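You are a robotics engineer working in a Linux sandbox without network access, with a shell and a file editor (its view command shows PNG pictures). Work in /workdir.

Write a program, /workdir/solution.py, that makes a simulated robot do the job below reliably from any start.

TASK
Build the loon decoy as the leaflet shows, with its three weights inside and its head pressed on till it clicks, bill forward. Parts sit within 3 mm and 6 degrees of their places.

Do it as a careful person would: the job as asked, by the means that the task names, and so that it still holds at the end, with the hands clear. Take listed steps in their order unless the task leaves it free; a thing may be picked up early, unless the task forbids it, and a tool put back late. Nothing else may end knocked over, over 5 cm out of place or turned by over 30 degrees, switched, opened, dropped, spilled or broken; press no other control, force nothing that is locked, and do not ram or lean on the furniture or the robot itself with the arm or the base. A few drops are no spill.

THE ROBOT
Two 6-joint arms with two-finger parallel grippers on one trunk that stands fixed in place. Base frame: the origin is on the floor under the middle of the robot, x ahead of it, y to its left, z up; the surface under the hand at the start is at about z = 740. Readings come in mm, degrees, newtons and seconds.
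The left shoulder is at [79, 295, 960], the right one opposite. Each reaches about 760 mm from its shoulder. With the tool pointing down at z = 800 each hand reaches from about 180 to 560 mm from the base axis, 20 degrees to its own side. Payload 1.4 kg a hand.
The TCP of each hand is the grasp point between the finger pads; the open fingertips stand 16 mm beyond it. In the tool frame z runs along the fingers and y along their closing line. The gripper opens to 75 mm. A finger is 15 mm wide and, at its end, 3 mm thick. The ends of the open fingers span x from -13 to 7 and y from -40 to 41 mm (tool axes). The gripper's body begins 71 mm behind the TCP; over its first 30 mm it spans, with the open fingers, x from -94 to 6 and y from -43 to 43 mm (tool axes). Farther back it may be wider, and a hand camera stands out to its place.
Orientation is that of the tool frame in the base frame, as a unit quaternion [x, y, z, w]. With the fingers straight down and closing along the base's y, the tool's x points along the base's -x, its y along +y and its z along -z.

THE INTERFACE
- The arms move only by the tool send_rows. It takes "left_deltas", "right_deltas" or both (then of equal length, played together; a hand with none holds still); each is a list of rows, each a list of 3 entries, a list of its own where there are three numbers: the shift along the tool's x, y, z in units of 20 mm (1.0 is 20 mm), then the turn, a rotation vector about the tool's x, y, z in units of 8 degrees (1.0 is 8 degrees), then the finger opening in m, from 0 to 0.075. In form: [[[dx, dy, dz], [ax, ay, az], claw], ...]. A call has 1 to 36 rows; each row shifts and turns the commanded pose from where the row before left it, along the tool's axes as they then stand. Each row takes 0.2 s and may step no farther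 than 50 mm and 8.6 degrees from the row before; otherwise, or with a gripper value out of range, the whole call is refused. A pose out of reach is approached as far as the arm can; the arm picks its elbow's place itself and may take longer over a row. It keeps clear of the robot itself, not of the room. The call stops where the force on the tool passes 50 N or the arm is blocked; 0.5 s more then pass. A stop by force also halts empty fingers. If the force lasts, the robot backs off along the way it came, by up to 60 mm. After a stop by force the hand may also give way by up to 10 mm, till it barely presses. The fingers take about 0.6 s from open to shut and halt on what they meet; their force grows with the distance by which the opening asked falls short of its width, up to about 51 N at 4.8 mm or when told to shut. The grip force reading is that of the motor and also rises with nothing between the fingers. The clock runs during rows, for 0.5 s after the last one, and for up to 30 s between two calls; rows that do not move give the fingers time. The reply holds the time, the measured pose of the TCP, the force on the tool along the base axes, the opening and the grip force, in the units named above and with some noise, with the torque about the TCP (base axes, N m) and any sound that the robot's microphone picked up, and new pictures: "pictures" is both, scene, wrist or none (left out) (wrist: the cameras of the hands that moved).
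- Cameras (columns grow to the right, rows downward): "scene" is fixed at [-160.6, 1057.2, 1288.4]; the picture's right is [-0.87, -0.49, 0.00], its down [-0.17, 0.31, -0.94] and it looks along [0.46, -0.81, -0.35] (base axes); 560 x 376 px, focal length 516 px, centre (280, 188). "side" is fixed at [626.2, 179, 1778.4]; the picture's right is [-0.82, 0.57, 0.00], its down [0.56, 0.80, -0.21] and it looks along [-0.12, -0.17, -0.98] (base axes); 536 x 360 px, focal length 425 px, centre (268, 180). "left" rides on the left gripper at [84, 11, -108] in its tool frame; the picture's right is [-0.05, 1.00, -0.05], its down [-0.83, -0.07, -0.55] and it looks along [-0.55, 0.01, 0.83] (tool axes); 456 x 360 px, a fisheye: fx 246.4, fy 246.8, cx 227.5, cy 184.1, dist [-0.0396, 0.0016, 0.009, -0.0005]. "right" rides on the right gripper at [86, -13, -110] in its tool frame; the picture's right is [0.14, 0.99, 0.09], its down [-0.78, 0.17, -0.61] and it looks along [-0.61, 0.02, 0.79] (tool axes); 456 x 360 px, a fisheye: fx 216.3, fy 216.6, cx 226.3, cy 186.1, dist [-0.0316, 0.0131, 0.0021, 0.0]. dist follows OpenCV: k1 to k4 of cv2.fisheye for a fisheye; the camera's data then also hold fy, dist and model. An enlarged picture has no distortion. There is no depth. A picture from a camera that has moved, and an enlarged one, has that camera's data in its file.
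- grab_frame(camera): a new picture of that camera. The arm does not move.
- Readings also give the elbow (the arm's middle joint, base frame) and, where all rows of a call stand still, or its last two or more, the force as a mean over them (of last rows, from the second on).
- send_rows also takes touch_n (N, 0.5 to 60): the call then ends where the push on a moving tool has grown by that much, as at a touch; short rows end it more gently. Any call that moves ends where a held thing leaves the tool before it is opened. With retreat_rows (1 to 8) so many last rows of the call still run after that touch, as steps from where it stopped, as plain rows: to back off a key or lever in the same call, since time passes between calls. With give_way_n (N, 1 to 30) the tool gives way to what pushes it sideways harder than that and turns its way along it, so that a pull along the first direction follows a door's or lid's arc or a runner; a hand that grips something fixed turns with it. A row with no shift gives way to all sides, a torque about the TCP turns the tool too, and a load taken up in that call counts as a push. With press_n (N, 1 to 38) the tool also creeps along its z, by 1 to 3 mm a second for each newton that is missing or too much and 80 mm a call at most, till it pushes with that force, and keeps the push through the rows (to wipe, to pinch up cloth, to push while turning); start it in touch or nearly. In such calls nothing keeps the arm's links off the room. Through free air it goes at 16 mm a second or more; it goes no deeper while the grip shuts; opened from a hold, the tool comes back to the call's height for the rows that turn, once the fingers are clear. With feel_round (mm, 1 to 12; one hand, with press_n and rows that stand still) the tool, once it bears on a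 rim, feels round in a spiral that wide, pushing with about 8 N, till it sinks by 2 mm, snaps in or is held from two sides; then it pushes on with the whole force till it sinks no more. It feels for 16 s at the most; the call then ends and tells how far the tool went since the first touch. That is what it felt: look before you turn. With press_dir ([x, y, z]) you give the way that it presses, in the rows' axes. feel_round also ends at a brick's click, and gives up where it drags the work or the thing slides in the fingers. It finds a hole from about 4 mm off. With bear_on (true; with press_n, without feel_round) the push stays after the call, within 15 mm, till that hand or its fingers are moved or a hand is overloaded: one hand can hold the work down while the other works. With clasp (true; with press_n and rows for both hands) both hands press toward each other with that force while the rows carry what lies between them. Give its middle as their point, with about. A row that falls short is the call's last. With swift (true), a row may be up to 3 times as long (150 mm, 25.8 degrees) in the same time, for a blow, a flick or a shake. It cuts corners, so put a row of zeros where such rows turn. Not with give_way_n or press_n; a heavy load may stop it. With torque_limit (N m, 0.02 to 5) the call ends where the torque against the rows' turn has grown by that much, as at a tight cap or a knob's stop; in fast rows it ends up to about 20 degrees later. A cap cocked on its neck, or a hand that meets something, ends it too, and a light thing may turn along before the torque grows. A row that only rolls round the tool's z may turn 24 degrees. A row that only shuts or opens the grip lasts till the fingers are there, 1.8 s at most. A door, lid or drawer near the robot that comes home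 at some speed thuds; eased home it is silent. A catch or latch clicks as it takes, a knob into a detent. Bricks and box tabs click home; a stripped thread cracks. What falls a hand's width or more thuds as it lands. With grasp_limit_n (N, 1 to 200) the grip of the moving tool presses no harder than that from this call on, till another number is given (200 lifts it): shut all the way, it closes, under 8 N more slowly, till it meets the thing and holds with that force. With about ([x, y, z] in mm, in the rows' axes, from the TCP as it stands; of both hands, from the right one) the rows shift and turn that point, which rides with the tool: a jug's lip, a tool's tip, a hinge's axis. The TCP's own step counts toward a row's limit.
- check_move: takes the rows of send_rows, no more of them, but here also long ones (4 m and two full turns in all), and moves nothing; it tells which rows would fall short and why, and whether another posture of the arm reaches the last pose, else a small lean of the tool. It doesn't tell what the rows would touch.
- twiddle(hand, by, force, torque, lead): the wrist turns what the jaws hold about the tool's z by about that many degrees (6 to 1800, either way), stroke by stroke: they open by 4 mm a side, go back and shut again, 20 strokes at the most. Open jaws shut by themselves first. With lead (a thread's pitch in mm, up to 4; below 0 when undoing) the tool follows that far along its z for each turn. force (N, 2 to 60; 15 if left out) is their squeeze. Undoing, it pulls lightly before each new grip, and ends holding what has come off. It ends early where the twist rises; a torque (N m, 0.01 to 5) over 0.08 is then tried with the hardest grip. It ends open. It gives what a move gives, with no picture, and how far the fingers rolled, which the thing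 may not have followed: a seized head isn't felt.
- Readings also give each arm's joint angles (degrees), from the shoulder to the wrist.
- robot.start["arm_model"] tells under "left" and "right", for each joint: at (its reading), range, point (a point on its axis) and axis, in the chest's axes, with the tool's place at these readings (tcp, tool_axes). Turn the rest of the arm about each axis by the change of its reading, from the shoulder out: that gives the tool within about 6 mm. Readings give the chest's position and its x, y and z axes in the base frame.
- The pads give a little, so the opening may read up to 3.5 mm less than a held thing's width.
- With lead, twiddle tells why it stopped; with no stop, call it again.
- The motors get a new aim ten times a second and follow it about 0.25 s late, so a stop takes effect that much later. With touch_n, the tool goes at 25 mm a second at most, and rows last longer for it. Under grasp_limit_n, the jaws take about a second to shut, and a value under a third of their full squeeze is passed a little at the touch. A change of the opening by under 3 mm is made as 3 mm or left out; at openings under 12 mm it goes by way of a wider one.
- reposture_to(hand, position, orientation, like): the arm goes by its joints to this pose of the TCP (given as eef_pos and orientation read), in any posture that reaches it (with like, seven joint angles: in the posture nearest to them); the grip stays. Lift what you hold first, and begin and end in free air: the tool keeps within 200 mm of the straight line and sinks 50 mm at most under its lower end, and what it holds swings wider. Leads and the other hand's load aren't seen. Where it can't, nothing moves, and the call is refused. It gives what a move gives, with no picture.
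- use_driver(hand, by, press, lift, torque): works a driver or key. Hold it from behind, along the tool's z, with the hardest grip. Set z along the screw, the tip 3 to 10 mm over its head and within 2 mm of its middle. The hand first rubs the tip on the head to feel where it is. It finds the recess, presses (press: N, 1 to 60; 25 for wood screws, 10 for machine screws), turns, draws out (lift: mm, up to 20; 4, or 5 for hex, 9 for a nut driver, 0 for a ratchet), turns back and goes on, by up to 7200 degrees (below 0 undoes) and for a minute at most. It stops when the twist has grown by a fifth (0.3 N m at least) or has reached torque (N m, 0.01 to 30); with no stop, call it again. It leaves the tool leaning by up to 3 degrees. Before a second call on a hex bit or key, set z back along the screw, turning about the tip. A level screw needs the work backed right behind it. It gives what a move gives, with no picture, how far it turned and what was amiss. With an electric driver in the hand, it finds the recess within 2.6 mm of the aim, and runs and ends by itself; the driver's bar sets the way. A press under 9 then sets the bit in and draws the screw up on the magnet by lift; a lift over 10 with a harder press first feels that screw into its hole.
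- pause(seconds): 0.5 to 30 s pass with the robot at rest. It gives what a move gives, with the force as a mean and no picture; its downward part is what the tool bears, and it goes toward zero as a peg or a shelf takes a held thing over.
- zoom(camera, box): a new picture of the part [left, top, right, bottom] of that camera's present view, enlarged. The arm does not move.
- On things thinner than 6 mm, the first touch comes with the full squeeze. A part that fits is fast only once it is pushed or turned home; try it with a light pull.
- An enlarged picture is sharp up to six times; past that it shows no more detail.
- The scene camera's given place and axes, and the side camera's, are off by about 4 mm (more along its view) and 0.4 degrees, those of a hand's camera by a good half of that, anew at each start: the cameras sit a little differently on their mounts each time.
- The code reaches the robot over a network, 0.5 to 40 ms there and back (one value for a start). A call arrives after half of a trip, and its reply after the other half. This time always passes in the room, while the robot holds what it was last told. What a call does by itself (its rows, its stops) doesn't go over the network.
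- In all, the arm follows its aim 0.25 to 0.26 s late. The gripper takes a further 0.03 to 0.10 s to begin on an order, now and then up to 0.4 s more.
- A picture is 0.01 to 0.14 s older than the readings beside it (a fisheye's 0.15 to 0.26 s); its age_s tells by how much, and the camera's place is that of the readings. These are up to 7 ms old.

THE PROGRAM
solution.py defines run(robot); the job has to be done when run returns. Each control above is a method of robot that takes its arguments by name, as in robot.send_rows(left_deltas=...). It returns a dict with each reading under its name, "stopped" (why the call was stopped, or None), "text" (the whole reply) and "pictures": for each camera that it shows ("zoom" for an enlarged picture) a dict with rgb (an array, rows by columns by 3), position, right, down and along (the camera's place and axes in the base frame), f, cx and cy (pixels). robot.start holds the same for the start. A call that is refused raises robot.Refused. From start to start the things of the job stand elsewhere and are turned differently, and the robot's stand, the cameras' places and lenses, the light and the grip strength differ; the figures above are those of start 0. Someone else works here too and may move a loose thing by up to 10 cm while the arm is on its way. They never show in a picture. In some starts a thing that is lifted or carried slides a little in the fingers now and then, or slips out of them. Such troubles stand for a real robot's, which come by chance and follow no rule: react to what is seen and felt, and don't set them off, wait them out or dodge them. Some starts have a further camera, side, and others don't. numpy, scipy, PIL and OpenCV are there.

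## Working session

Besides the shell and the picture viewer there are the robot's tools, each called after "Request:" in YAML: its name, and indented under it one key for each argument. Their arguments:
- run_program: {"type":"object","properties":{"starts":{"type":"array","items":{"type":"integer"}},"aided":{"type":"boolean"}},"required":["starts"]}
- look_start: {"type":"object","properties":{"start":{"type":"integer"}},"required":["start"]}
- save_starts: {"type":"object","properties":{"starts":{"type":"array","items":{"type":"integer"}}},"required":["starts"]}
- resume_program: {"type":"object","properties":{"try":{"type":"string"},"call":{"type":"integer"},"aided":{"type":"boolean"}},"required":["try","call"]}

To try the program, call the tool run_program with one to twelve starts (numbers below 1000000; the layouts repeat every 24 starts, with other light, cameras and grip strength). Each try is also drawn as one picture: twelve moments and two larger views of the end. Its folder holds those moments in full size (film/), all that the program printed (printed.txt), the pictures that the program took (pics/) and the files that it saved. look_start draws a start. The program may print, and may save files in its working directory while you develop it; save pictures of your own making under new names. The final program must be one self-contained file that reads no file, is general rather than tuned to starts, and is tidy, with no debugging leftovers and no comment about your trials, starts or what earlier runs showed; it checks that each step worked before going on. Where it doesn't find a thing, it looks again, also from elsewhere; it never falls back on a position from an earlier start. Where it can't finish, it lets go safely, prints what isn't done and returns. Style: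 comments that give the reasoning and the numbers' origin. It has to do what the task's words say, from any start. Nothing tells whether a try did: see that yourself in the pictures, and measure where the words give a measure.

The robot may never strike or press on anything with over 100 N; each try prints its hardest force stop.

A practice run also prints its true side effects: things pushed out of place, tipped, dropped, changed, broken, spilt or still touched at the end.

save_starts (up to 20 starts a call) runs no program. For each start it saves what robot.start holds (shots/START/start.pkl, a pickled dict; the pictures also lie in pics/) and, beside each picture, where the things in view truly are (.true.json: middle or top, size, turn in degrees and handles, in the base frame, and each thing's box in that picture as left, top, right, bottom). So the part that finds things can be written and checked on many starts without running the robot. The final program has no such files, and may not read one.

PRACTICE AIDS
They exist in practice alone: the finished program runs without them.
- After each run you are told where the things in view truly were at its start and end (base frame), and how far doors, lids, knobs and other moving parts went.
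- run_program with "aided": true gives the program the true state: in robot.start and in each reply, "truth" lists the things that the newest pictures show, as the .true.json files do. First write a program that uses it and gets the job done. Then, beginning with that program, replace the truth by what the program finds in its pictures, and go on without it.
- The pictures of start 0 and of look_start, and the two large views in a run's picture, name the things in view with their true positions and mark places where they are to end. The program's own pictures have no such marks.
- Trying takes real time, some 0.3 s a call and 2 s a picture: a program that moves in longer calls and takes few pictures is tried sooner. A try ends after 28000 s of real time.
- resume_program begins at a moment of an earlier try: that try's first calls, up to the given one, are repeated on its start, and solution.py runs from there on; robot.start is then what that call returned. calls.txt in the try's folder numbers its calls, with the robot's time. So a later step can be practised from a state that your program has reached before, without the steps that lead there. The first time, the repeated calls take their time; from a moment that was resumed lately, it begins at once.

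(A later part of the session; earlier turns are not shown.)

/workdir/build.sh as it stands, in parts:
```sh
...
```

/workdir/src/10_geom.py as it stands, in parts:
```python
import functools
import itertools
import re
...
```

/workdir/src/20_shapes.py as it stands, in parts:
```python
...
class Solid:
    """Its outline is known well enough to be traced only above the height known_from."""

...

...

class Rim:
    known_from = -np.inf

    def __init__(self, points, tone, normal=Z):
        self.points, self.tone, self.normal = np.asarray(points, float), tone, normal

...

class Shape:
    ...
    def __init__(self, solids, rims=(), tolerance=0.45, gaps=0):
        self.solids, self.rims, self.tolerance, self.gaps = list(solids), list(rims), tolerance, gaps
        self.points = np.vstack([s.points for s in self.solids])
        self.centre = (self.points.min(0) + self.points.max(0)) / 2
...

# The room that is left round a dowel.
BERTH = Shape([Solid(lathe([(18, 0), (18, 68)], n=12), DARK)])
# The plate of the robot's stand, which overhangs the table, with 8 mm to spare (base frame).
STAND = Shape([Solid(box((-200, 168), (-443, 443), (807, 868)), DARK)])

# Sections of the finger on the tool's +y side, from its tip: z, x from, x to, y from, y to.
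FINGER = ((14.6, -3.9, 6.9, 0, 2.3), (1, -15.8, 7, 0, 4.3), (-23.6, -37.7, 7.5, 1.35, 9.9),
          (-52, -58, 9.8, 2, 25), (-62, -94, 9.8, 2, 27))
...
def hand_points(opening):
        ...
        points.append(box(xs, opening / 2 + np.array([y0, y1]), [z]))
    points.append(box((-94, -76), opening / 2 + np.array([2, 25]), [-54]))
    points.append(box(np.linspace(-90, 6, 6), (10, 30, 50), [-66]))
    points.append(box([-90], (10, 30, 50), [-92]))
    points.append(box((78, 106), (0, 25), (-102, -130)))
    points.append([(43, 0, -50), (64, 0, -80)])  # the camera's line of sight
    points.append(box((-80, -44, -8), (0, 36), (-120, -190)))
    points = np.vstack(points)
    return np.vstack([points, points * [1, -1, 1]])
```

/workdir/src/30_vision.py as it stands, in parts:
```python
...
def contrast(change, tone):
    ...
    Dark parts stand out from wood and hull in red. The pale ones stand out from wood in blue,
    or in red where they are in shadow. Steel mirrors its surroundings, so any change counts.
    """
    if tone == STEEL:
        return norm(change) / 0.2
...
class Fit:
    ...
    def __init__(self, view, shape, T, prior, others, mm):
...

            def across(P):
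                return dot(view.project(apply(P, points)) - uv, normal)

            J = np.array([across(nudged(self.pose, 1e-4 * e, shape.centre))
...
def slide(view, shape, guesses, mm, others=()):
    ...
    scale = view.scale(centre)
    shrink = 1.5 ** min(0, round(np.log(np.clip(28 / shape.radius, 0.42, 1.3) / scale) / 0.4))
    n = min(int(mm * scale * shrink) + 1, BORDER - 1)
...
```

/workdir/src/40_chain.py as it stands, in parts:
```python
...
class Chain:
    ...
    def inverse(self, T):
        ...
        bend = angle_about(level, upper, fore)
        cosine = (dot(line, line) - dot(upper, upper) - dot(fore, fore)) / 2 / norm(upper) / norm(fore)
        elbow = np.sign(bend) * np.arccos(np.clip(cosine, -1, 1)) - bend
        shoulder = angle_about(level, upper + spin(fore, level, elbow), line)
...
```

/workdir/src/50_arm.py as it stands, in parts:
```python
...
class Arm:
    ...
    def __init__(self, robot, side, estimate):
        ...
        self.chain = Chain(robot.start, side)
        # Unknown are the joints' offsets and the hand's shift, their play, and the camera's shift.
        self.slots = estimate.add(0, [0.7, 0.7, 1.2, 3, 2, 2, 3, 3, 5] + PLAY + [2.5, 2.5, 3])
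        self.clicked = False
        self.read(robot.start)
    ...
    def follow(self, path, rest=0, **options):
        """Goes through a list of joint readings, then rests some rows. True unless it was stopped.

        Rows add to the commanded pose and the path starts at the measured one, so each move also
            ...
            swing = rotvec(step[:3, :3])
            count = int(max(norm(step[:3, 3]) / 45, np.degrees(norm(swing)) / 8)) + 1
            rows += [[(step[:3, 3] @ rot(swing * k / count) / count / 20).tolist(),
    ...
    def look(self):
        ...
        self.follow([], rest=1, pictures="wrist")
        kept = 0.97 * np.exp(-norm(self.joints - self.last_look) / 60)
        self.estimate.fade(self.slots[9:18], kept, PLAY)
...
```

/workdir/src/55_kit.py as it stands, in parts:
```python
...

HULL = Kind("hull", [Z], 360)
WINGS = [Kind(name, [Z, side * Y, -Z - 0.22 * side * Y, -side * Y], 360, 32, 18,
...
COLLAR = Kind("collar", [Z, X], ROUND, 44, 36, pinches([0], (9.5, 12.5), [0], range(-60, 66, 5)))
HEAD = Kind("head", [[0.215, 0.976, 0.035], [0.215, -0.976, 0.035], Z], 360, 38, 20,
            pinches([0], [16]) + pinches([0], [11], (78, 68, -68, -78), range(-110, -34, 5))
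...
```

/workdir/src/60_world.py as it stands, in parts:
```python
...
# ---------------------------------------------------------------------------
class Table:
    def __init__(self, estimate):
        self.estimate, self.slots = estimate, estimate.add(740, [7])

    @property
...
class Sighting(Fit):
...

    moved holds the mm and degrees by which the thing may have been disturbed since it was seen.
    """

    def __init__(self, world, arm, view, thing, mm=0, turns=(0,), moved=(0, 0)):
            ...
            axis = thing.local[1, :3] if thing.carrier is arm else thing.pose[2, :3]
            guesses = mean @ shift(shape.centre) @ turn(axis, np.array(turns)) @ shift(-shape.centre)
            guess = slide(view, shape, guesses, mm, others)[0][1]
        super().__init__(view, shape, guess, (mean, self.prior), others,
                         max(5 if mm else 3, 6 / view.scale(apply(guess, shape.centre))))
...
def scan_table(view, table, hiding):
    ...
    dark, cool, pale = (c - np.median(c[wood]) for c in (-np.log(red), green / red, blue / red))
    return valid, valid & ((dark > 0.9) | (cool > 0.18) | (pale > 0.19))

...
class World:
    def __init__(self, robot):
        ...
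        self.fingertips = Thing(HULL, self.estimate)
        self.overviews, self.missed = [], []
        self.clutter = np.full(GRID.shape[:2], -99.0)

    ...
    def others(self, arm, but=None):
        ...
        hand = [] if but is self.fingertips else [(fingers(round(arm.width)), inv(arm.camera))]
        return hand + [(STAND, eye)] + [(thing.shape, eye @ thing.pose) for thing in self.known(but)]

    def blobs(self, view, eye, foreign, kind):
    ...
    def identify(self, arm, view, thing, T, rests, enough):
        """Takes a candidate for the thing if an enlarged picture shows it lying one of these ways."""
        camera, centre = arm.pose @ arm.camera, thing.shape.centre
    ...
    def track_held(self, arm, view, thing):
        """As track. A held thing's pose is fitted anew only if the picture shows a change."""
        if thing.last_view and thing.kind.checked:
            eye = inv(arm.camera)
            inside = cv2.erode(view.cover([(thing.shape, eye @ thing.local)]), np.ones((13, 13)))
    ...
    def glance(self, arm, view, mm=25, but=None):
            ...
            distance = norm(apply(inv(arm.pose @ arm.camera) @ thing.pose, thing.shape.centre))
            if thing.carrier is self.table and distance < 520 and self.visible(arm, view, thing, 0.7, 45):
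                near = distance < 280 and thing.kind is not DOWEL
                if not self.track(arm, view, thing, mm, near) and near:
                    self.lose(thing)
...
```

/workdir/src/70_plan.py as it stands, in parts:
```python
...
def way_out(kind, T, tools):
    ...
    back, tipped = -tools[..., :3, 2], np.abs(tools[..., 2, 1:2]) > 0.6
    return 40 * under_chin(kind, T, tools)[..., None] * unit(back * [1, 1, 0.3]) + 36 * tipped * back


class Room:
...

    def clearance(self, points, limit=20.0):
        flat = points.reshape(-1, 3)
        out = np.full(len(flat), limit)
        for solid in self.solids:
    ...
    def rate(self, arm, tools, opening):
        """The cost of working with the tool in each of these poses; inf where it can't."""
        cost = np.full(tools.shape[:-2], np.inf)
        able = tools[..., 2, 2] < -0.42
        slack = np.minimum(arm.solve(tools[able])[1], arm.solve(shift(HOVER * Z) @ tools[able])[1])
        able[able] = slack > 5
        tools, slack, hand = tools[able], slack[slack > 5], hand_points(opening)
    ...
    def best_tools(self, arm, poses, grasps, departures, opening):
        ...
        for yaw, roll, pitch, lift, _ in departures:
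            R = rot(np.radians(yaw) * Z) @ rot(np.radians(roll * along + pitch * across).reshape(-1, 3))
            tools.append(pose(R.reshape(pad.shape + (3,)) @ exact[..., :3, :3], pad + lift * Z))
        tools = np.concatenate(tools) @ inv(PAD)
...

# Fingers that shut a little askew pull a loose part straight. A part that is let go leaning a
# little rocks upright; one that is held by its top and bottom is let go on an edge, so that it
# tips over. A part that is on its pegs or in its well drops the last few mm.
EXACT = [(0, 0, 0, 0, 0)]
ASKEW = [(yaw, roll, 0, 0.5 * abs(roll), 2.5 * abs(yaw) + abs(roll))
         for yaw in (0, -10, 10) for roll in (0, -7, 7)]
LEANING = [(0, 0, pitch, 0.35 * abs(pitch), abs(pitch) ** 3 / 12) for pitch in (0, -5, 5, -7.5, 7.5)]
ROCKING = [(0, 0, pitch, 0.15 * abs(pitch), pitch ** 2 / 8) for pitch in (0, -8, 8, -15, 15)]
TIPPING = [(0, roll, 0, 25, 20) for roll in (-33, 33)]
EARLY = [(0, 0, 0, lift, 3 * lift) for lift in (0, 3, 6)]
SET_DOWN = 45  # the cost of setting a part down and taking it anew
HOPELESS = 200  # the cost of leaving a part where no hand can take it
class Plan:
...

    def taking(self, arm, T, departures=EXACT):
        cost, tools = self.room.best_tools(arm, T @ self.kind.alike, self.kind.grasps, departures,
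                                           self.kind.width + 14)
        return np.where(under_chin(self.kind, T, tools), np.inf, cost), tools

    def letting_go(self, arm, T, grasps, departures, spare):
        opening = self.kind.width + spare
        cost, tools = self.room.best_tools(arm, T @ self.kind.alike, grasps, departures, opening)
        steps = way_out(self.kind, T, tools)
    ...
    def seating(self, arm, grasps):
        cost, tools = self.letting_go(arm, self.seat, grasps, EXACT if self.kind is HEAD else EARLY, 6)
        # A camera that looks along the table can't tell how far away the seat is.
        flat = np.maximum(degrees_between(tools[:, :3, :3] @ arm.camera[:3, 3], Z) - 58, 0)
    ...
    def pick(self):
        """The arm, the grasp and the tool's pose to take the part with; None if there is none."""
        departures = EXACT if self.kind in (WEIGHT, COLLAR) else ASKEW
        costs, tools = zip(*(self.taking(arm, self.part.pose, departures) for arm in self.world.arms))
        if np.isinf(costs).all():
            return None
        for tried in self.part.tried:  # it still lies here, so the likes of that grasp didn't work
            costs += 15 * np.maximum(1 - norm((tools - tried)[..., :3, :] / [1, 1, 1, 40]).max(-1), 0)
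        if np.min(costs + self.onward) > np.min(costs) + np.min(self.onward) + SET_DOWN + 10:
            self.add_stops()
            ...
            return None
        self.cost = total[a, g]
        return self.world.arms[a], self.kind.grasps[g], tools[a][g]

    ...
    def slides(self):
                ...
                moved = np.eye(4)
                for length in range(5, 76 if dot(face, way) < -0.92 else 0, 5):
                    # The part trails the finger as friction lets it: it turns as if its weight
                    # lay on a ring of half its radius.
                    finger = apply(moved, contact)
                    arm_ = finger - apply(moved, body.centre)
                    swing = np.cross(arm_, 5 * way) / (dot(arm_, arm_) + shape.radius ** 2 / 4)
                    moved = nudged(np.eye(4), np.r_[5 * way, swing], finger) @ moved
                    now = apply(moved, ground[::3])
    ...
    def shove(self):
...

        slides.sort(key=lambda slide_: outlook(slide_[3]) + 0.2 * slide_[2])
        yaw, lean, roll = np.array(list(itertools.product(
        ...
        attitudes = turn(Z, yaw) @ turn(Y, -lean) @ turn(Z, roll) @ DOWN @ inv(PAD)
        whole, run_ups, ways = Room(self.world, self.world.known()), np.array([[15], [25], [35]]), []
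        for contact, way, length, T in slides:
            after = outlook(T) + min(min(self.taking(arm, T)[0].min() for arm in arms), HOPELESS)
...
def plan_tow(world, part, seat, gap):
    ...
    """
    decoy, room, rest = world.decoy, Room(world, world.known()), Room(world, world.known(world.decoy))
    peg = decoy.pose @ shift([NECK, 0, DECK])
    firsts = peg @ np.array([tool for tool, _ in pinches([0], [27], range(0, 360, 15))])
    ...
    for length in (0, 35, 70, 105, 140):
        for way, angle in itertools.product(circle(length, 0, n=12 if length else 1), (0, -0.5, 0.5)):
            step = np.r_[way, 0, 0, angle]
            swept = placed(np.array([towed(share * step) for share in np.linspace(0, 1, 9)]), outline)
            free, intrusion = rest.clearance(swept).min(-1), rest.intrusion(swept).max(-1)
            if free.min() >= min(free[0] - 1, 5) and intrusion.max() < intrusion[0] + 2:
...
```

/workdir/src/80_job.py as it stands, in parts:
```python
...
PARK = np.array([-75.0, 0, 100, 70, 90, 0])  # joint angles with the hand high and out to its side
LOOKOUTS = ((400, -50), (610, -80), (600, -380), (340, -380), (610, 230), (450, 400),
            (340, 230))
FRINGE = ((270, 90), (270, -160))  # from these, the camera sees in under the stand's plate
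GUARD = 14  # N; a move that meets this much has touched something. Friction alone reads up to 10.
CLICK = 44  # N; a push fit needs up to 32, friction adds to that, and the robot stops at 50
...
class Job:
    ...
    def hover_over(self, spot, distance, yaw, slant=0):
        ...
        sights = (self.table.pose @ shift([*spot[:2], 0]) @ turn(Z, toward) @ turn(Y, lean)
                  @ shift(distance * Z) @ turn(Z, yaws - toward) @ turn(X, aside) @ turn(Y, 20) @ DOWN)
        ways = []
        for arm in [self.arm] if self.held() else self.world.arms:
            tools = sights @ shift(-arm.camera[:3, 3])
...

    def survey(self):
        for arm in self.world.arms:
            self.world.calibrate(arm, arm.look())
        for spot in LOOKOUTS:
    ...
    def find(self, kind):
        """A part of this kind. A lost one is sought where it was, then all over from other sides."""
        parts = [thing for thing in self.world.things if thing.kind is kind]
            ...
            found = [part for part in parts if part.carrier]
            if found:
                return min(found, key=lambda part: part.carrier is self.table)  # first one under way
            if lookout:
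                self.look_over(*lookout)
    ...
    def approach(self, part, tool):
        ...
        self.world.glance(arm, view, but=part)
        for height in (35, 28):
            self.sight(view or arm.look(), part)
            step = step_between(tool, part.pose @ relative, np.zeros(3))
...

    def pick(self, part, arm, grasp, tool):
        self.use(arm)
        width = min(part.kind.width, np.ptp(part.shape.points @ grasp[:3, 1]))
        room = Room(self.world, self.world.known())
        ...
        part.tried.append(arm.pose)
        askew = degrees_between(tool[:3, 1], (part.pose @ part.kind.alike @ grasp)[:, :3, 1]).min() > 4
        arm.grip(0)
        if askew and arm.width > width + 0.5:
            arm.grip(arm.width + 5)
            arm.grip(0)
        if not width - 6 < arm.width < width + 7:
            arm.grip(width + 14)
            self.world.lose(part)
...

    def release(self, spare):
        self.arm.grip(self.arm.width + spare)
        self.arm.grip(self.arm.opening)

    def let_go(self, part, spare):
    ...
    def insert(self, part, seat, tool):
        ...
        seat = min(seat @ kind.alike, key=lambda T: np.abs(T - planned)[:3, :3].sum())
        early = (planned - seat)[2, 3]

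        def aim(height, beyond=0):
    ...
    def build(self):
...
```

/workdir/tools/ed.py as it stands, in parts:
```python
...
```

```bash
cd /workdir && python3 - <<'E'
exec(open('tools/ed.py').read())
sub('10','import functools\n','''"""Builds the loon decoy in the leaflet's order: wings, weights, tail, back, collar, head.

The arms' readings are off by some millimetres and degrees, while the pegs leave under 1 mm of
play. So every grasp and every fit is steered by the hand's own camera:

1. The hands look over the table and find each part by fitting its shape to the pictures' edges.
2. A planner picks the hand and the grasp. A part that can't go to its seat in one grasp, such as
   the head, which lies on its side, is set down and taken anew. One that no hand can take is
   shoved first, or the hull is towed away from it.
3. The held part and the hull are measured in the same picture, so that the arm's errors cancel.
   The part is then lowered on to its pegs under a force guard.
4. A new picture has to show it in its place before the next one is fetched; the head also has
   to click. A part that has slipped or been moved is sought again and fitted from where it lies.
"""
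import functools
''')
sub('20','''        self.solids, self.rims, self.tolerance, self.gaps = list(solids), list(rims), tolerance, gaps
''','''        self.solids, self.rims = list(solids), list(rims)
        self.tolerance, self.gaps = tolerance, gaps
''','''    """Its outline is known well enough to be traced only above the height known_from."""''',
'''    """A convex solid. Its outline is known well enough to be traced only above known_from."""''',
'''class Rim:
    known_from''','''class Rim:
    """A closed edge on a face with this normal, such as the mouth of a hole."""

    known_from''',
'''}


# The room that is left round a dowel.''','''}

# The room that is left round a dowel: its own size and 8 mm more.''',
'''# Sections of the finger on the tool's +y side, from its tip: z, x from, x to, y from, y to.''',
'''# Sections of the finger on the tool's +y side, from its tip: z, x from, x to, y from, y to.
# They come from the gripper's given size and from its outline in the hand camera's pictures.''',
'''    points.append(box((-94, -76), opening / 2 + np.array([2, 25]), [-54]))
    points.append(box(np.linspace(-90, 6, 6), (10, 30, 50), [-66]))
    points.append(box([-90], (10, 30, 50), [-92]))
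    points.append(box((78, 106), (0, 25), (-102, -130)))
    points.append([(43, 0, -50), (64, 0, -80)])  # the camera's line of sight
    points.append(box((-80, -44, -8), (0, 36), (-120, -190)))
    points = np.vstack(points)
''','''    points = np.vstack(points + [
        box((-94, -76), opening / 2 + np.array([2, 25]), [-54]),  # the finger's root
        box(np.linspace(-90, 6, 6), (10, 30, 50), [-66]),  # the front of the gripper's body
        box([-90], (10, 30, 50), [-92]),  # its far side
        box((78, 106), (0, 25), (-102, -130)),  # the camera
        [(43, 0, -50), (64, 0, -80)],  # its line of sight
        box((-80, -44, -8), (0, 36), (-120, -190))])  # the wrist
''')
sub('30','''            def across(P):
                return''','''            def across(P):
                """By how many pixels the samples move along their normals if the pose is P."""
                return''',
'''    shrink = 1.5 ** min(0''','''    # The shape's radius becomes about 28 pixels; steps of 1.5 let guesses share a shrunk picture.
    shrink = 1.5 ** min(0''',
'''    or in red where they are in shadow. Steel mirrors its surroundings, so any change counts.
''','''    or in red where they are in shadow. Steel mirrors its surroundings, so any change counts.
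    A clear edge changes the colour by 15 to 25 percent, which is well over the wood's grain.
''')
sub('40','''        cosine = (dot(line, line) - dot(upper, upper) - dot(fore, fore)) / 2 / norm(upper) / norm(fore)
''','''        cosine = ((dot(line, line) - dot(upper, upper) - dot(fore, fore))
                  / 2 / norm(upper) / norm(fore))
''')
sub('50','''        # Unknown are the joints' offsets and the hand's shift, their play, and the camera's shift.
''','''        # Unknown are the joints' offsets and the hand's shift, their play, and the camera's shift.
        # The sizes add up to the "some millimetres and 2 to 6 degrees" of the robot's description.
''','''            count = int(max(norm(step[:3, 3]) / 45''','''            # A row may step 50 mm and 8.6 degrees, and is given in units of 20 mm and 8 degrees.
            count = int(max(norm(step[:3, 3]) / 45''',
'''        """Goes through a list of joint readings, then rests some rows. True unless it was stopped.
''','''        """Goes through a list of joint readings, then rests some rows. False if it is stopped.
''',
'''        kept = 0.97 *''','''        # What was learnt about the play holds only for postures within some 60 degrees.
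        kept = 0.97 *''')
sub('55','''HULL = Kind("hull", [Z], 360)''','''# Widths and entries follow from the shapes: the small pegs are 18 mm high, the neck peg 36 mm, and
# the back has to pass between wings of 25 mm. Pads stay above the deck and the parts next to them.
HULL = Kind("hull", [Z], 360)''',
'''HEAD = Kind("head"''','''# The head lies on its cheek and bill. It is held by the neck: from above when it stands, and from
# the side when it lies, so that a turn of the wrist stands it up.
HEAD = Kind("head"''')
sub('60','''class Table:
''','''class Table:
    """The table's top: at about z = 740, give or take 1 cm, until the pictures tell."""

''','''            guesses = mean @ shift(shape.centre) @ turn(axis, np.array(turns)) @ shift(-shape.centre)
            guess = slide(view, shape, guesses, mm, others)[0][1]
''','''            guesses = mean @ shift(shape.centre) @ turn(axis, turns) @ shift(-shape.centre)
            guess = slide(view, shape, guesses, mm, others)[0][1]
''','''    moved holds the mm and degrees by which the thing may have been disturbed since it was seen.
''','''    moved holds the mm and degrees by which the thing may have been disturbed since it was seen.
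    surprise tells by how many standard deviations the fit differs from what was expected.
''',
'''        return hand + [(STAND, eye)] + [(thing.shape, eye @ thing.pose) for thing in self.known(but)]
''','''        things = [(thing.shape, eye @ thing.pose) for thing in self.known(but)]
        return hand + [(STAND, eye)] + things
''','''"""Takes a candidate for the thing if an enlarged picture shows it lying one of these ways."""''',
'''"""Takes a candidate for the thing if an enlarged picture shows it in one of these rests."""''',
'''            if thing.carrier is self.table and distance < 520 and self.visible(arm, view, thing, 0.7, 45):
                near = distance < 280 and thing.kind is not DOWEL
''','''            in_range = thing.carrier is self.table and distance < 520
            if in_range and self.visible(arm, view, thing, 0.7, 45):
                near = distance < 280 and thing.kind is not DOWEL  # from afar, a miss tells little
''','''    return valid, valid & ((dark > 0.9)''','''    # The limits lie beyond what the grain and the arms' shadows do to the wood's own colour.
    return valid, valid & ((dark > 0.9)''',
'''        if thing.last_view and thing.kind.checked:
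''','''        if thing.last_view and thing.kind.checked:  # the checks show the least slide
''','''        self.overviews, self.missed = [], []
''','''        self.overviews = []  # the pictures in which things were sought
        self.missed = []  # things that were lost and have not been looked for since
''')
sub('70','''    return 40 * under_chin(kind, T, tools)[..., None] * unit(back * [1, 1, 0.3]) + 36 * tipped * back
''','''    chin = under_chin(kind, T, tools)[..., None]
    return 40 * chin * unit(back * [1, 1, 0.3]) + 36 * tipped * back
''','''    def clearance(self, points, limit=20.0):
''','''    def clearance(self, points, limit=20.0):
        """How far points are from the nearest thing, up to a limit beyond the arm's errors."""
''','''            R = rot(np.radians(yaw) * Z) @ rot(np.radians(roll * along + pitch * across).reshape(-1, 3))
''','''            lean = np.radians(roll * along + pitch * across).reshape(-1, 3)
            R = rot(np.radians(yaw) * Z) @ rot(lean)
''','''        """The cost of working with the tool in each of these poses; inf where it can't."""
''','''        """The cost of working with the tool in each of these poses; inf where it can't.

        It costs to lean, to be near a joint's limit or another thing, and to grip off the level.
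        """
''','''# Fingers that shut a little askew pull a loose part straight. A part that is let go leaning a
# little rocks upright; one that is held by its top and bottom is let go on an edge, so that it
# tips over. A part that is on its pegs or in its well drops the last few mm.
EXACT = [(0, 0, 0, 0, 0)]
ASKEW = [(yaw, roll, 0, 0.5 * abs(roll), 2.5 * abs(yaw) + abs(roll))
         for yaw in (0, -10, 10) for roll in (0, -7, 7)]
LEANING = [(0, 0, pitch, 0.35 * abs(pitch), abs(pitch) ** 3 / 12) for pitch in (0, -5, 5, -7.5, 7.5)]
ROCKING = [(0, 0, pitch, 0.15 * abs(pitch), pitch ** 2 / 8) for pitch in (0, -8, 8, -15, 15)]
TIPPING = [(0, roll, 0, 25, 20) for roll in (-33, 33)]
EARLY = [(0, 0, 0, lift, 3 * lift) for lift in (0, 3, 6)]
''','''# Departures from the exact grasp, which widen what an arm can reach.
EXACT = [(0, 0, 0, 0, 0)]
# Fingers that shut a little askew pull a loose part straight.
ASKEW = [(yaw, roll, 0, 0.5 * abs(roll), 2.5 * abs(yaw) + abs(roll))
         for yaw in (0, -10, 10) for roll in (0, -7, 7)]
# A part that is let go leaning rocks upright: the tall head from less of a lean than a squat part.
LEANING = [(0, 0, pitch, 0.35 * abs(pitch), abs(pitch) ** 3 / 12)
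           for pitch in (0, -5, 5, -7.5, 7.5)]
ROCKING = [(0, 0, pitch, 0.15 * abs(pitch), pitch ** 2 / 8) for pitch in (0, -8, 8, -15, 15)]
# A part that is held by its top and bottom is let go on an edge, so that it tips over.
TIPPING = [(0, roll, 0, 25, 20) for roll in (-33, 33)]
# A part that is on its pegs or in its well slides down the last few mm by itself.
EARLY = [(0, 0, 0, lift, 3 * lift) for lift in (0, 3, 6)]

''','''    def taking(self, arm, T, departures=EXACT):
''','''    def taking(self, arm, T, departures=EXACT):
        """For each grasp, the cost and the tool's pose of taking the part from pose T."""
''','''    def letting_go(self, arm, T, grasps, departures, spare):
''','''    def letting_go(self, arm, T, grasps, departures, spare):
        """As taking, for opening the fingers by spare mm at pose T and getting them away."""
''','''        cost, tools = self.letting_go(arm, self.seat, grasps, EXACT if self.kind is HEAD else EARLY, 6)
''','''        departures = EXACT if self.kind is HEAD else EARLY
        cost, tools = self.letting_go(arm, self.seat, grasps, departures, 6)
''','''        departures = EXACT if self.kind in (WEIGHT, COLLAR) else ASKEW
        costs, tools = zip(*(self.taking(arm, self.part.pose, departures) for arm in self.world.arms))
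''','''        arms, departures = self.world.arms, EXACT if self.kind in (WEIGHT, COLLAR) else ASKEW
        costs, tools = zip(*(self.taking(arm, self.part.pose, departures) for arm in arms))
''','''            costs += 15 * np.maximum(1 - norm((tools - tried)[..., :3, :] / [1, 1, 1, 40]).max(-1), 0)
''','''            unlike = norm((tools - tried)[..., :3, :] / [1, 1, 1, 40]).max(-1)
            costs += 15 * np.maximum(1 - unlike, 0)
''','''        self.cost = total[a, g]
        return self.world.arms[a], self''','''        return arms[a], self''',
'''                    arm_ = finger - apply(moved, body.centre)
                    swing = np.cross(arm_, 5 * way) / (dot(arm_, arm_) + shape.radius ** 2 / 4)
''','''                    spoke = finger - apply(moved, body.centre)
                    swing = np.cross(spoke, 5 * way) / (dot(spoke, spoke) + shape.radius ** 2 / 4)
''','''                for length in range(5, 76 if dot(face, way) < -0.92 else 0, 5):
''','''                # The fingers would slide off a face that is more than 23 degrees aslant.
                for length in range(5, 76 if dot(face, way) < -0.92 else 0, 5):
''','''        slides.sort(key=lambda slide_: outlook(slide_[3]) + 0.2 * slide_[2])''',
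'''        slides.sort(key=lambda choice: outlook(choice[3]) + 0.2 * choice[2])''',
'''        whole, run_ups, ways = Room(self.world, self.world.known()), np.array([[15], [25], [35]]), []
''','''        whole, run_ups, ways = Room(self.world, self.world.known()), np.c_[[15, 25, 35]], []
''','''    decoy, room, rest = world.decoy, Room(world, world.known()), Room(world, world.known(world.decoy))
''','''    decoy = world.decoy
    room, rest = Room(world, world.known()), Room(world, world.known(decoy))
''','''        for way, angle in itertools.product(circle(length, 0, n=12 if length else 1), (0, -0.5, 0.5)):
            step = np.r_[way, 0, 0, angle]
            swept = placed(np.array([towed(share * step) for share in np.linspace(0, 1, 9)]), outline)
''','''        around = circle(length, 0, n=12 if length else 1)
        for way, angle in itertools.product(around, (0, -0.5, 0.5)):  # turns stay under 30 degrees
            step = np.r_[way, 0, 0, angle]
            stages = np.array([towed(share * step) for share in np.linspace(0, 1, 9)])
            swept = placed(stages, outline)
''')
sub('80','''LOOKOUTS = ((400, -50), (610, -80), (600, -380), (340, -380), (610, 230), (450, 400),
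            (340, 230))
''','''# Pictures of these spots, about 300 mm apart, overlap and cover the table as far as the arms reach.
LOOKOUTS = ((400, -50), (610, -80), (600, -380), (340, -380), (610, 230), (450, 400), (340, 230))
''','''GUARD = 14  # N; a move that meets this much has touched something. Friction alone reads up to 10.''',
'''GUARD = 14  # N; a move that meets this much has touched something, as friction mostly reads less''',
'''                  @ shift(distance * Z) @ turn(Z, yaws - toward) @ turn(X, aside) @ turn(Y, 20) @ DOWN)
''','''                  @ shift(distance * Z) @ turn(Z, yaws - toward) @ turn(X, aside) @ turn(Y, 20)
                  @ DOWN)
''','''"""A part of this kind. A lost one is sought where it was, then all over from other sides."""''',
'''"""A part of this kind. A lost one is sought where it was, then all over from two sides."""''',
'''            if found:
                return min(found, key=lambda part: part.carrier is self.table)  # first one under way
''','''            if found:  # one that is already under way comes first
                return min(found, key=lambda part: part.carrier is self.table)
''','''        askew = degrees_between(tool[:3, 1], (part.pose @ part.kind.alike @ grasp)[:, :3, 1]).min() > 4
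''','''        squarely = part.pose @ part.kind.alike @ grasp
        askew = degrees_between(tool[:3, 1], squarely[:, :3, 1]).min() > 4
''','''        if askew and arm.width > width + 0.5:
''','''        if askew and arm.width > width + 0.5:  # it has jammed aslant; a second bite straightens it
''','''        if not width - 6 < arm.width < width + 7:
''','''        if not width - 6 < arm.width < width + 7:  # the pads give up to 3.5 mm, and parts taper
''','''    def pick(self, part, arm, grasp, tool):
''','''    def pick(self, part, arm, grasp, tool):
        """Takes a part and lifts it, with the fingers as wide open as the things around allow."""
''','''> 2:  # the hand gave way and may have turned the decoy''','''> 2:  # the hand gave way, and the decoy with it''',
'''"""Shoves a part that no hand can take or, if that looks poor, tows the decoy away from it."""''',
'''"""Shoves a part that no hand can take or, if that looks poor, tows the decoy away."""''',
'''    def survey(self):
''','''    def survey(self):
        """Looks over the whole table for the parts, and for what else has to be kept clear of."""
''','''    def release(self, spare):
        self.arm.grip(self.arm.width + spare)
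''','''    def release(self, spare):
        """Opens the fingers by spare mm, and gives the part time to come to rest."""
        self.arm.grip(self.arm.width + spare)
''','''        for height in (35, 28):
''','''        for height in (35, 28):  # from here on, the fingertips pass by the part
''','''        early = (planned - seat)[2, 3]
''','''        early = (planned - seat)[2, 3]  # how far above its seat it is to be let go
''','''            for gap in (12, 5, 4, 4):
''','''            for gap in (12, 5, 4, 4):  # look and correct, till the pegs' 2 mm chamfers do the rest
''','''        for yaw in (0, 80, -80, 40):
''','''        for yaw in (0, 80, -80, 40):  # in doubt, look from other sides; then press it down lightly
''','''            for _ in range(24):
''','''            for _ in range(24):  # a part takes two to five stages, and as many after each mishap
''')
E
grep -n "\.cost" src/*.py exp/devtail.py; awk 'length>100{print FILENAME":"FNR": "$0}' src/*.py
cat > tools/same.py <<'E'
# replays a record with the sources in a folder and prints a digest of the calls made
import sys,glob,hashlib,json; sys.path.insert(0,'/workdir/tools')
import numpy as np, recs
G={}; exec(''.join(open(f).read() for f in sorted(glob.glob(sys.argv[1]+'/[1-9]*.py'))),G)
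st,rec=recs.load('/workdir/runs/'+sys.argv[2]); c=[0]; h=hashlib.md5()
class Stop(BaseException): pass
class R:
    start=st; Refused=StopIteration
    def __getattr__(s,n):
        def f(**k):
            if c[0]>=len(rec) or rec[c[0]][0]!=n: raise Stop
            h.update(json.dumps(json.loads(json.dumps(k),parse_float=lambda x:round(float(x),4)+0)).encode()); c[0]+=1; return rec[c[0]-1][1]
        return f
try: G['run'](R())
except Stop: pass
print(c[0],len(rec),h.hexdigest())
E
export OMP_NUM_THREADS=1; python3 tools/same.py /tmp/src_045 045_start247 & python3 tools/same.py src 045_start247; wait
```

```text
Trying again: the wing+ lies otherwise than planned for
522 522 d9b5db96a960bcd6bb1350a7718acae6
Trying again: the wing+ lies otherwise than planned for
522 522 d9b5db96a960bcd6bb1350a7718acae6
```

```bash
cd /workdir && ./build.sh && grep -nE "truth|open\(|pickle|imwrite" solution.py
```

```text
2051 solution.py
```

Request:
run_program:
  starts: [250,251,252,253,254,255,256,257,258,259]

```text
start 250: the program ran to its end; ended at 571 s after 452 calls; force stops 0; side effects: none; picture: runs/046_start250/film.png
truly, at the start (base frame, mm): decoy hull middle [387.0, -146.0, 772.0], turned -26.0 degrees; decoy wing middle [523.0, 145.0, 746.0], turned -72.0 degrees; decoy wing middle [377.0, 152.0, 746.0], turned -120.0 degrees; ballast weight middle [400.0, -352.0, 747.0], turned -7.0 degrees; ballast weight middle [235.0, -241.0, 747.0], turned -173.0 degrees; ballast weight middle [561.0, -155.0, 747.0], turned 91.0 degrees; decoy back middle [604.0, 74.0, 756.0], turned -94.0 degrees; decoy tail middle [445.0, -310.0, 745.0], turned -106.0 degrees; striped collar middle [498.0, -392.0, 741.0], turned 169.0 degrees; decoy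 head middle [308.0, -526.0, 746.0], turned -140.0 degrees; reel rung middle [408.0, 303.0, 764.0], turned -109.0 degrees; reel rung middle [490.0, 340.0, 764.0], turned -80.0 degrees
truly, at the end (base frame, mm): decoy hull middle [387.0, -146.0, 772.0], turned -26.0 degrees; decoy wing middle [419.0, -118.0, 786.0], turned -25.0 degrees; decoy wing middle [385.0, -189.0, 786.0], turned -26.0 degrees; ballast weight middle [424.0, -164.0, 775.0], turned 88.0 degrees; ballast weight middle [355.0, -131.0, 775.0], turned 75.0 degrees; ballast weight middle [390.0, -147.0, 775.0], turned 156.0 degrees; decoy back middle [389.0, -147.0, 796.0], turned -26.0 degrees; decoy tail middle [489.0, -195.0, 785.0], turned -24.0 degrees; striped collar middle [301.0, -105.0, 781.0], turned -155.0 degrees; decoy head middle [273.0, -92.0, 824.0], turned -26.0 degrees; reel rung middle [456.0, 388.0, 764.0], turned -56.0 degrees; reel rung middle [408.0, 303.0, 764.0], turned -109.0 degrees; reel wall plate middle [498.0, 496.0, 796.0], turned -53.0 degrees

start 251: the program ran to its end; ended at 591 s after 477 calls; force stops 0; side effects: none; picture: runs/046_start251/film.png
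truly, at the start (base frame, mm): decoy hull middle [422.0, 93.0, 785.0], turned -160.0 degrees; decoy wing middle [478.0, 276.0, 758.0], turned -97.0 degrees; decoy wing middle [369.0, 253.0, 758.0], turned -108.0 degrees; ballast weight middle [669.0, -256.0, 759.0], turned -69.0 degrees; ballast weight middle [398.0, -305.0, 759.0], turned 104.0 degrees; ballast weight middle [614.0, -227.0, 759.0], turned -162.0 degrees; decoy back middle [223.0, 237.0, 769.0], turned -49.0 degrees; decoy tail middle [554.0, -54.0, 758.0], turned 127.0 degrees; striped collar middle [297.0, -102.0, 754.0], turned 52.0 degrees; decoy head middle [540.0, -328.0, 759.0], turned -3.0 degrees; reel rung middle [325.0, 480.0, 776.0], turned -133.0 degrees; reel rung middle [413.0, 511.0, 776.0], turned -33.0 degrees
truly, at the end (base frame, mm): decoy hull middle [421.0, 93.0, 785.0], turned -160.0 degrees; decoy wing middle [419.0, 51.0, 798.0], turned -160.0 degrees; decoy wing middle [393.0, 124.0, 798.0], turned -160.0 degrees; ballast weight middle [455.0, 105.0, 787.0], turned 24.0 degrees; ballast weight middle [383.0, 80.0, 788.0], turned 152.0 degrees; ballast weight middle [419.0, 92.0, 787.0], turned -70.0 degrees; decoy back middle [419.0, 93.0, 809.0], turned 20.0 degrees; decoy tail middle [315.0, 55.0, 798.0], turned -161.0 degrees; striped collar middle [510.0, 125.0, 794.0], turned -155.0 degrees; decoy head middle [540.0, 136.0, 836.0], turned -160.0 degrees; reel rung middle [325.0, 480.0, 776.0], turned -133.0 degrees; reel rung middle [388.0, 567.0, 776.0], turned -71.0 degrees; reel rung middle [413.0, 511.0, 776.0], turned -33.0 degrees; reel wall plate middle [389.0, 719.0, 809.0], turned -119.0 degrees; reel rung middle [455.0, 540.0, 776.0], turned -35.0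 degrees

start 252: the program ran to its end; ended at 825 s after 627 calls; force stops 0; side effects: none; picture: runs/046_start252/film.png
truly, at the start (base frame, mm): decoy hull middle [550.0, -207.0, 785.0], turned -110.0 degrees; decoy wing middle [672.0, 97.0, 758.0], turned -100.0 degrees; decoy wing middle [540.0, 89.0, 758.0], turned -123.0 degrees; ballast weight middle [485.0, -566.0, 759.0], turned -10.0 degrees; ballast weight middle [387.0, -407.0, 759.0], turned 1.0 degrees; ballast weight middle [344.0, -500.0, 759.0], turned 141.0 degrees; decoy back middle [423.0, -183.0, 769.0], turned -103.0 degrees; decoy tail middle [681.0, -222.0, 758.0], turned -97.0 degrees; striped collar middle [311.0, -253.0, 754.0], turned 60.0 degrees; decoy head middle [618.0, -490.0, 759.0], turned 105.0 degrees; reel rung middle [554.0, 277.0, 776.0], turned -79.0 degrees
truly, at the end (base frame, mm): decoy hull middle [550.0, -207.0, 785.0], turned -109.0 degrees; decoy wing middle [581.0, -235.0, 798.0], turned -110.0 degrees; decoy wing middle [508.0, -209.0, 798.0], turned -109.0 degrees; ballast weight middle [561.0, -173.0, 787.0], turned 46.0 degrees; ballast weight middle [537.0, -245.0, 787.0], turned 25.0 degrees; ballast weight middle [550.0, -209.0, 787.0], turned -149.0 degrees; decoy back middle [549.0, -209.0, 809.0], turned -110.0 degrees; decoy tail middle [513.0, -313.0, 798.0], turned -110.0 degrees; striped collar middle [581.0, -118.0, 794.0], turned 43.0 degrees; decoy head middle [592.0, -88.0, 837.0], turned -110.0 degrees
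Trying again: the wing- slipped out of the fingers

start 253: the program ran to its end; ended at 655 s after 501 calls; force stops 0; side effects: none; picture: runs/046_start253/film.png
truly, at the start (base frame, mm): decoy hull middle [441.0, 41.0, 772.0], turned -156.0 degrees; decoy wing middle [505.0, 371.0, 746.0], turned -66.0 degrees; decoy wing middle [339.0, 201.0, 746.0], turned -130.0 degrees; ballast weight middle [304.0, 42.0, 747.0], turned 79.0 degrees; ballast weight middle [431.0, -57.0, 747.0], turned 35.0 degrees; ballast weight middle [423.0, -207.0, 747.0], turned 149.0 degrees; decoy back middle [588.0, 269.0, 756.0], turned -67.0 degrees; decoy tail middle [587.0, -98.0, 745.0], turned 68.0 degrees; striped collar middle [331.0, -114.0, 741.0], turned -69.0 degrees; decoy head middle [529.0, -308.0, 746.0], turned 141.0 degrees; reel rung middle [357.0, 467.0, 764.0], turned -47.0 degrees; reel rung middle [501.0, 476.0, 764.0], turned -78.0 degrees; reel rung middle [430.0, 542.0, 764.0], turned -74.0 degrees
truly, at the end (base frame, mm): decoy hull middle [441.0, 41.0, 772.0], turned -156.0 degrees; decoy wing middle [443.0, -1.0, 786.0], turned -155.0 degrees; decoy wing middle [411.0, 70.0, 786.0], turned -156.0 degrees; ballast weight middle [439.0, 41.0, 775.0], turned 41.0 degrees; ballast weight middle [474.0, 56.0, 775.0], turned 76.0 degrees; ballast weight middle [405.0, 25.0, 775.0], turned 128.0 degrees; decoy back middle [439.0, 42.0, 796.0], turned 25.0 degrees; decoy tail middle [339.0, -6.0, 785.0], turned -155.0 degrees; striped collar middle [527.0, 80.0, 781.0], turned -59.0 degrees; decoy head middle [557.0, 93.0, 824.0], turned -156.0 degrees; reel rung middle [357.0, 467.0, 764.0], turned -47.0 degrees; reel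 rung middle [411.0, 618.0, 764.0], turned -144.0 degrees; reel rung middle [430.0, 542.0, 764.0], turned -74.0 degrees; reel wall plate middle [423.0, 787.0, 796.0], turned -51.0 degrees; reel rung middle [501.0, 476.0, 764.0], turned -78.0 degrees
Trying again: the head isn't where it was

start 254: the program ran to its end; ended at 817 s after 574 calls; force stops 0; side effects: none; picture: runs/046_start254/film.png
truly, at the start (base frame, mm): decoy hull middle [408.0, 56.0, 783.0], turned 9.0 degrees; decoy wing middle [511.0, 311.0, 756.0], turned -91.0 degrees; decoy wing middle [423.0, 276.0, 756.0], turned -69.0 degrees; ballast weight middle [431.0, -261.0, 757.0], turned -154.0 degrees; ballast weight middle [654.0, 206.0, 757.0], turned -161.0 degrees; ballast weight middle [521.0, -109.0, 757.0], turned 112.0 degrees; decoy back middle [649.0, 402.0, 767.0], turned -85.0 degrees; decoy tail middle [374.0, -170.0, 756.0], turned 136.0 degrees; striped collar middle [549.0, -187.0, 752.0], turned 38.0 degrees; decoy head middle [650.0, -86.0, 757.0], turned 62.0 degrees; reel rung middle [386.0, 466.0, 774.0], turned -128.0 degrees; reel rung middle [425.0, 487.0, 774.0], turned -85.0 degrees
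truly, at the end (base frame, mm): decoy hull middle [408.0, 56.0, 783.0], turned 9.0 degrees; decoy wing middle [417.0, 97.0, 796.0], turned 9.0 degrees; decoy wing middle [430.0, 20.0, 796.0], turned 9.0 degrees; ballast weight middle [410.0, 56.0, 785.0], turned 17.0 degrees; ballast weight middle [448.0, 62.0, 786.0], turned 134.0 degrees; ballast weight middle [373.0, 50.0, 785.0], turned -103.0 degrees; decoy back middle [409.0, 57.0, 807.0], turned -171.0 degrees; decoy tail middle [519.0, 74.0, 796.0], turned 10.0 degrees; striped collar middle [314.0, 40.0, 792.0], turned -106.0 degrees; decoy head middle [283.0, 35.0, 835.0], turned 10.0 degrees; reel rung middle [322.0, 599.0, 774.0], turned -87.0 degrees; reel rung middle [398.0, 557.0, 774.0], turned -103.0 degrees; reel rung middle [386.0, 466.0, 774.0], turned -128.0 degrees; reel rung middle [425.0, 487.0, 774.0], turned -85.0 degrees; reel wall plate middle [397.0, 708.0, 807.0], turned -78.0 degrees
Trying again: the collar isn't where it was

start 255: the program ran to its end; ended at 648 s after 472 calls; force stops 0; side effects: none; picture: runs/046_start255/film.png
truly, at the start (base frame, mm): decoy hull middle [357.0, 133.0, 782.0], turned -153.0 degrees; decoy wing middle [431.0, 343.0, 756.0], turned -97.0 degrees; decoy wing middle [305.0, 295.0, 756.0], turned -79.0 degrees; ballast weight middle [558.0, 99.0, 757.0], turned 34.0 degrees; ballast weight middle [426.0, -104.0, 757.0], turned 142.0 degrees; ballast weight middle [355.0, -23.0, 757.0], turned 0.0 degrees; decoy back middle [588.0, 374.0, 766.0], turned -165.0 degrees; decoy tail middle [614.0, 3.0, 756.0], turned -23.0 degrees; striped collar middle [499.0, -41.0, 752.0], turned 102.0 degrees; decoy head middle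 [662.0, -208.0, 757.0], turned 108.0 degrees; reel rung middle [402.0, 482.0, 774.0], turned -66.0 degrees; reel rung middle [382.0, 527.0, 774.0], turned -96.0 degrees; reel rung middle [290.0, 559.0, 774.0], turned -40.0 degrees; reel rung middle [452.0, 589.0, 774.0], turned -97.0 degrees
truly, at the end (base frame, mm): decoy hull middle [357.0, 134.0, 782.0], turned -153.0 degrees; decoy wing middle [361.0, 93.0, 796.0], turned -152.0 degrees; decoy wing middle [326.0, 162.0, 796.0], turned -153.0 degrees; ballast weight middle [389.0, 150.0, 785.0], turned -44.0 degrees; ballast weight middle [322.0, 116.0, 785.0], turned 169.0 degrees; ballast weight middle [356.0, 133.0, 785.0], turned 14.0 degrees; decoy back middle [356.0, 134.0, 806.0], turned -153.0 degrees; decoy tail middle [257.0, 82.0, 796.0], turned -153.0 degrees; striped collar middle [441.0, 177.0, 792.0], turned 130.0 degrees; decoy head middle [469.0, 192.0, 835.0], turned -153.0 degrees; reel rung middle [290.0, 559.0, 774.0], turned -40.0 degrees; reel rung middle [382.0, 527.0, 774.0], turned -96.0 degrees; reel wall plate middle [285.0, 752.0, 807.0], turned -41.0 degrees; reel rung middle [402.0, 482.0, 774.0], turned -66.0 degrees; reel rung middle [452.0, 589.0, 774.0], turned -97.0 degrees; axle spacer middle [462.0, 701.0, 751.0], turned -55.0 degrees
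Trying again: the head lies otherwise than planned for

start 256: the program ran to its end; ended at 628 s after 471 calls; force stops 0; side effects: none; picture: runs/046_start256/film.png
truly, at the start (base frame, mm): decoy hull middle [328.0, -24.0, 775.0], turned -47.0 degrees; decoy wing middle [544.0, 198.0, 749.0], turned -87.0 degrees; decoy wing middle [389.0, 211.0, 749.0], turned -101.0 degrees; ballast weight middle [634.0, 14.0, 750.0], turned 114.0 degrees; ballast weight middle [271.0, -411.0, 750.0], turned -95.0 degrees; ballast weight middle [564.0, -117.0, 750.0], turned -70.0 degrees; decoy back middle [659.0, 200.0, 759.0], turned 91.0 degrees; decoy tail middle [376.0, -281.0, 749.0], turned -142.0 degrees; striped collar middle [562.0, -269.0, 745.0], turned -42.0 degrees; decoy head middle [497.0, -453.0, 750.0], turned 100.0 degrees; reel rung middle [441.0, 368.0, 767.0], turned -82.0 degrees; reel rung middle [394.0, 427.0, 767.0], turned -44.0 degrees; reel rung middle [485.0, 434.0, 767.0], turned -124.0 degrees; reel knob middle [585.0, 398.0, 747.0], turned -44.0 degrees
truly, at the end (base frame, mm): decoy hull middle [328.0, -25.0, 775.0], turned -46.0 degrees; decoy wing middle [367.0, -10.0, 789.0], turned -46.0 degrees; decoy wing middle [311.0, -63.0, 789.0], turned -47.0 degrees; ballast weight middle [303.0, 1.0, 778.0], turned 9.0 degrees; ballast weight middle [356.0, -53.0, 778.0], turned -97.0 degrees; ballast weight middle [330.0, -26.0, 778.0], turned -27.0 degrees; decoy back middle [330.0, -26.0, 799.0], turned 134.0 degrees; decoy tail middle [406.0, -106.0, 789.0], turned -46.0 degrees; striped collar middle [262.0, 44.0, 785.0], turned 124.0 degrees; decoy head middle [241.0, 67.0, 828.0], turned -47.0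 degrees; reel rung middle [394.0, 427.0, 767.0], turned -44.0 degrees; reel rung middle [441.0, 368.0, 767.0], turned -82.0 degrees; reel rung middle [485.0, 434.0, 767.0], turned -124.0 degrees
Trying again: the tail isn't where it was

start 257: the program ran to its end; ended at 724 s after 537 calls; force stops 1, the hardest at 50 N; side effects: none; picture: runs/046_start257/film.png
truly, at the start (base frame, mm): decoy hull middle [422.0, -27.0, 779.0], turned -158.0 degrees; decoy wing middle [550.0, 198.0, 753.0], turned -86.0 degrees; decoy wing middle [469.0, 163.0, 753.0], turned -85.0 degrees; ballast weight middle [334.0, -277.0, 754.0], turned 32.0 degrees; ballast weight middle [570.0, -283.0, 754.0], turned 66.0 degrees; ballast weight middle [359.0, -213.0, 754.0], turned -49.0 degrees; decoy back middle [662.0, 154.0, 763.0], turned -67.0 degrees; decoy tail middle [598.0, -40.0, 753.0], turned 103.0 degrees; striped collar middle [582.0, -180.0, 749.0], turned -3.0 degrees; decoy head middle [467.0, -385.0, 754.0], turned 71.0 degrees; reel rung middle [451.0, 380.0, 771.0], turned -130.0 degrees; reel rung middle [486.0, 500.0, 771.0], turned -78.0 degrees; reel rung middle [506.0, 359.0, 771.0], turned -54.0 degrees; reel wall plate middle [454.0, 638.0, 804.0], turned -97.0 degrees; reel rung middle [564.0, 516.0, 771.0], turned -93.0 degrees; reel knob middle [645.0, 454.0, 751.0], turned -71.0 degrees
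truly, at the end (base frame, mm): decoy hull middle [420.0, -26.0, 779.0], turned -159.0 degrees; decoy wing middle [420.0, -68.0, 793.0], turned -159.0 degrees; decoy wing middle [392.0, 5.0, 793.0], turned -159.0 degrees; ballast weight middle [383.0, -40.0, 782.0], turned 9.0 degrees; ballast weight middle [418.0, -26.0, 782.0], turned -106.0 degrees; ballast weight middle [454.0, -12.0, 782.0], turned -2.0 degrees; decoy back middle [418.0, -26.0, 803.0], turned -158.0 degrees; decoy tail middle [316.0, -67.0, 793.0], turned -159.0 degrees; striped collar middle [508.0, 9.0, 789.0], turned 62.0 degrees; decoy head middle [538.0, 20.0, 831.0], turned -159.0 degrees; reel wall plate middle [454.0, 638.0, 804.0], turned -97.0 degrees; reel rung middle [486.0, 500.0, 771.0], turned -78.0 degrees; reel rung middle [451.0, 380.0, 771.0], turned -130.0 degrees

start 258: the program ran to its end; ended at 820 s after 570 calls; force stops 0; side effects: none; picture: runs/046_start258/film.png
truly, at the start (base frame, mm): decoy hull middle [440.0, -49.0, 769.0], turned -168.0 degrees; decoy wing middle [507.0, 207.0, 743.0], turned -101.0 degrees; decoy wing middle [353.0, 252.0, 743.0], turned -116.0 degrees; ballast weight middle [520.0, -223.0, 744.0], turned 67.0 degrees; ballast weight middle [420.0, -216.0, 744.0], turned 137.0 degrees; ballast weight middle [426.0, -165.0, 744.0], turned 89.0 degrees; decoy back middle [627.0, 162.0, 753.0], turned 51.0 degrees; decoy tail middle [650.0, -101.0, 743.0], turned 104.0 degrees; striped collar middle [653.0, 72.0, 739.0], turned -108.0 degrees; decoy head middle [524.0, -375.0, 744.0], turned 129.0 degrees; reel rung middle [445.0, 432.0, 761.0], turned -69.0 degrees; reel rung middle [492.0, 448.0, 761.0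], turned -85.0 degrees; reel rung middle [437.0, 489.0, 761.0], turned -53.0 degrees
truly, at the end (base frame, mm): decoy hull middle [401.0, -39.0, 769.0], turned -146.0 degrees; decoy wing middle [410.0, -79.0, 783.0], turned -146.0 degrees; decoy wing middle [367.0, -16.0, 783.0], turned -146.0 degrees; ballast weight middle [368.0, -61.0, 772.0], turned -120.0 degrees; ballast weight middle [400.0, -40.0, 772.0], turned -114.0 degrees; ballast weight middle [431.0, -19.0, 772.0], turned -125.0 degrees; decoy back middle [400.0, -39.0, 793.0], turned 34.0 degrees; decoy tail middle [307.0, -102.0, 783.0], turned -146.0 degrees; striped collar middle [480.0, 14.0, 779.0], turned -167.0 degrees; decoy head middle [507.0, 32.0, 821.0], turned -146.0 degrees; reel rung middle [437.0, 489.0, 761.0], turned -53.0 degrees; reel wall plate middle [412.0, 720.0, 794.0], turned -45.0 degrees; reel rung middle [445.0, 432.0, 761.0], turned -69.0 degrees
Trying again: the tail isn't where it was

start 259: the program ran to its end; ended at 679 s after 504 calls; force stops 0; side effects: none; picture: runs/046_start259/film.png
truly, at the start (base frame, mm): decoy hull middle [476.0, 79.0, 778.0], turned -91.0 degrees; decoy wing middle [544.0, 363.0, 751.0], turned -96.0 degrees; decoy wing middle [298.0, 245.0, 751.0], turned -107.0 degrees; ballast weight middle [521.0, -257.0, 752.0], turned -1.0 degrees; ballast weight middle [413.0, -87.0, 752.0], turned 28.0 degrees; ballast weight middle [539.0, -300.0, 752.0], turned 7.0 degrees; decoy back middle [587.0, 112.0, 762.0], turned -77.0 degrees; decoy tail middle [347.0, 65.0, 751.0], turned 80.0 degrees; striped collar middle [354.0, -165.0, 747.0], turned 56.0 degrees; decoy head middle [608.0, -158.0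, 752.0], turned -161.0 degrees; reel rung middle [342.0, 467.0, 769.0], turned -66.0 degrees; reel rung middle [400.0, 459.0, 769.0], turned -134.0 degrees; reel rung middle [328.0, 528.0, 769.0], turned -35.0 degrees; reel rung middle [270.0, 525.0, 769.0], turned -101.0 degrees; reel knob middle [519.0, 552.0, 749.0], turned -137.0 degrees
truly, at the end (base frame, mm): decoy hull middle [475.0, 79.0, 778.0], turned -91.0 degrees; decoy wing middle [514.0, 63.0, 791.0], turned -91.0 degrees; decoy wing middle [436.0, 64.0, 791.0], turned -91.0 degrees; ballast weight middle [476.0, 77.0, 780.0], turned 103.0 degrees; ballast weight middle [475.0, 39.0, 781.0], turned 56.0 degrees; ballast weight middle [476.0, 115.0, 780.0], turned 140.0 degrees; decoy back middle [475.0, 77.0, 802.0], turned -91.0 degrees; decoy tail middle [474.0, -34.0, 791.0], turned -91.0 degrees; striped collar middle [477.0, 174.0, 787.0], turned 55.0 degrees; decoy head middle [477.0, 205.0, 830.0], turned -91.0 degrees; reel rung middle [270.0, 525.0, 769.0], turned -101.0 degrees; reel rung middle [328.0, 528.0, 769.0], turned -35.0 degrees; reel rung middle [342.0, 467.0, 769.0], turned -66.0 degrees; reel wall plate middle [327.0, 691.0, 802.0], turned -39.0 degrees; reel rung middle [400.0, 459.0, 769.0], turned -134.0 degrees
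```

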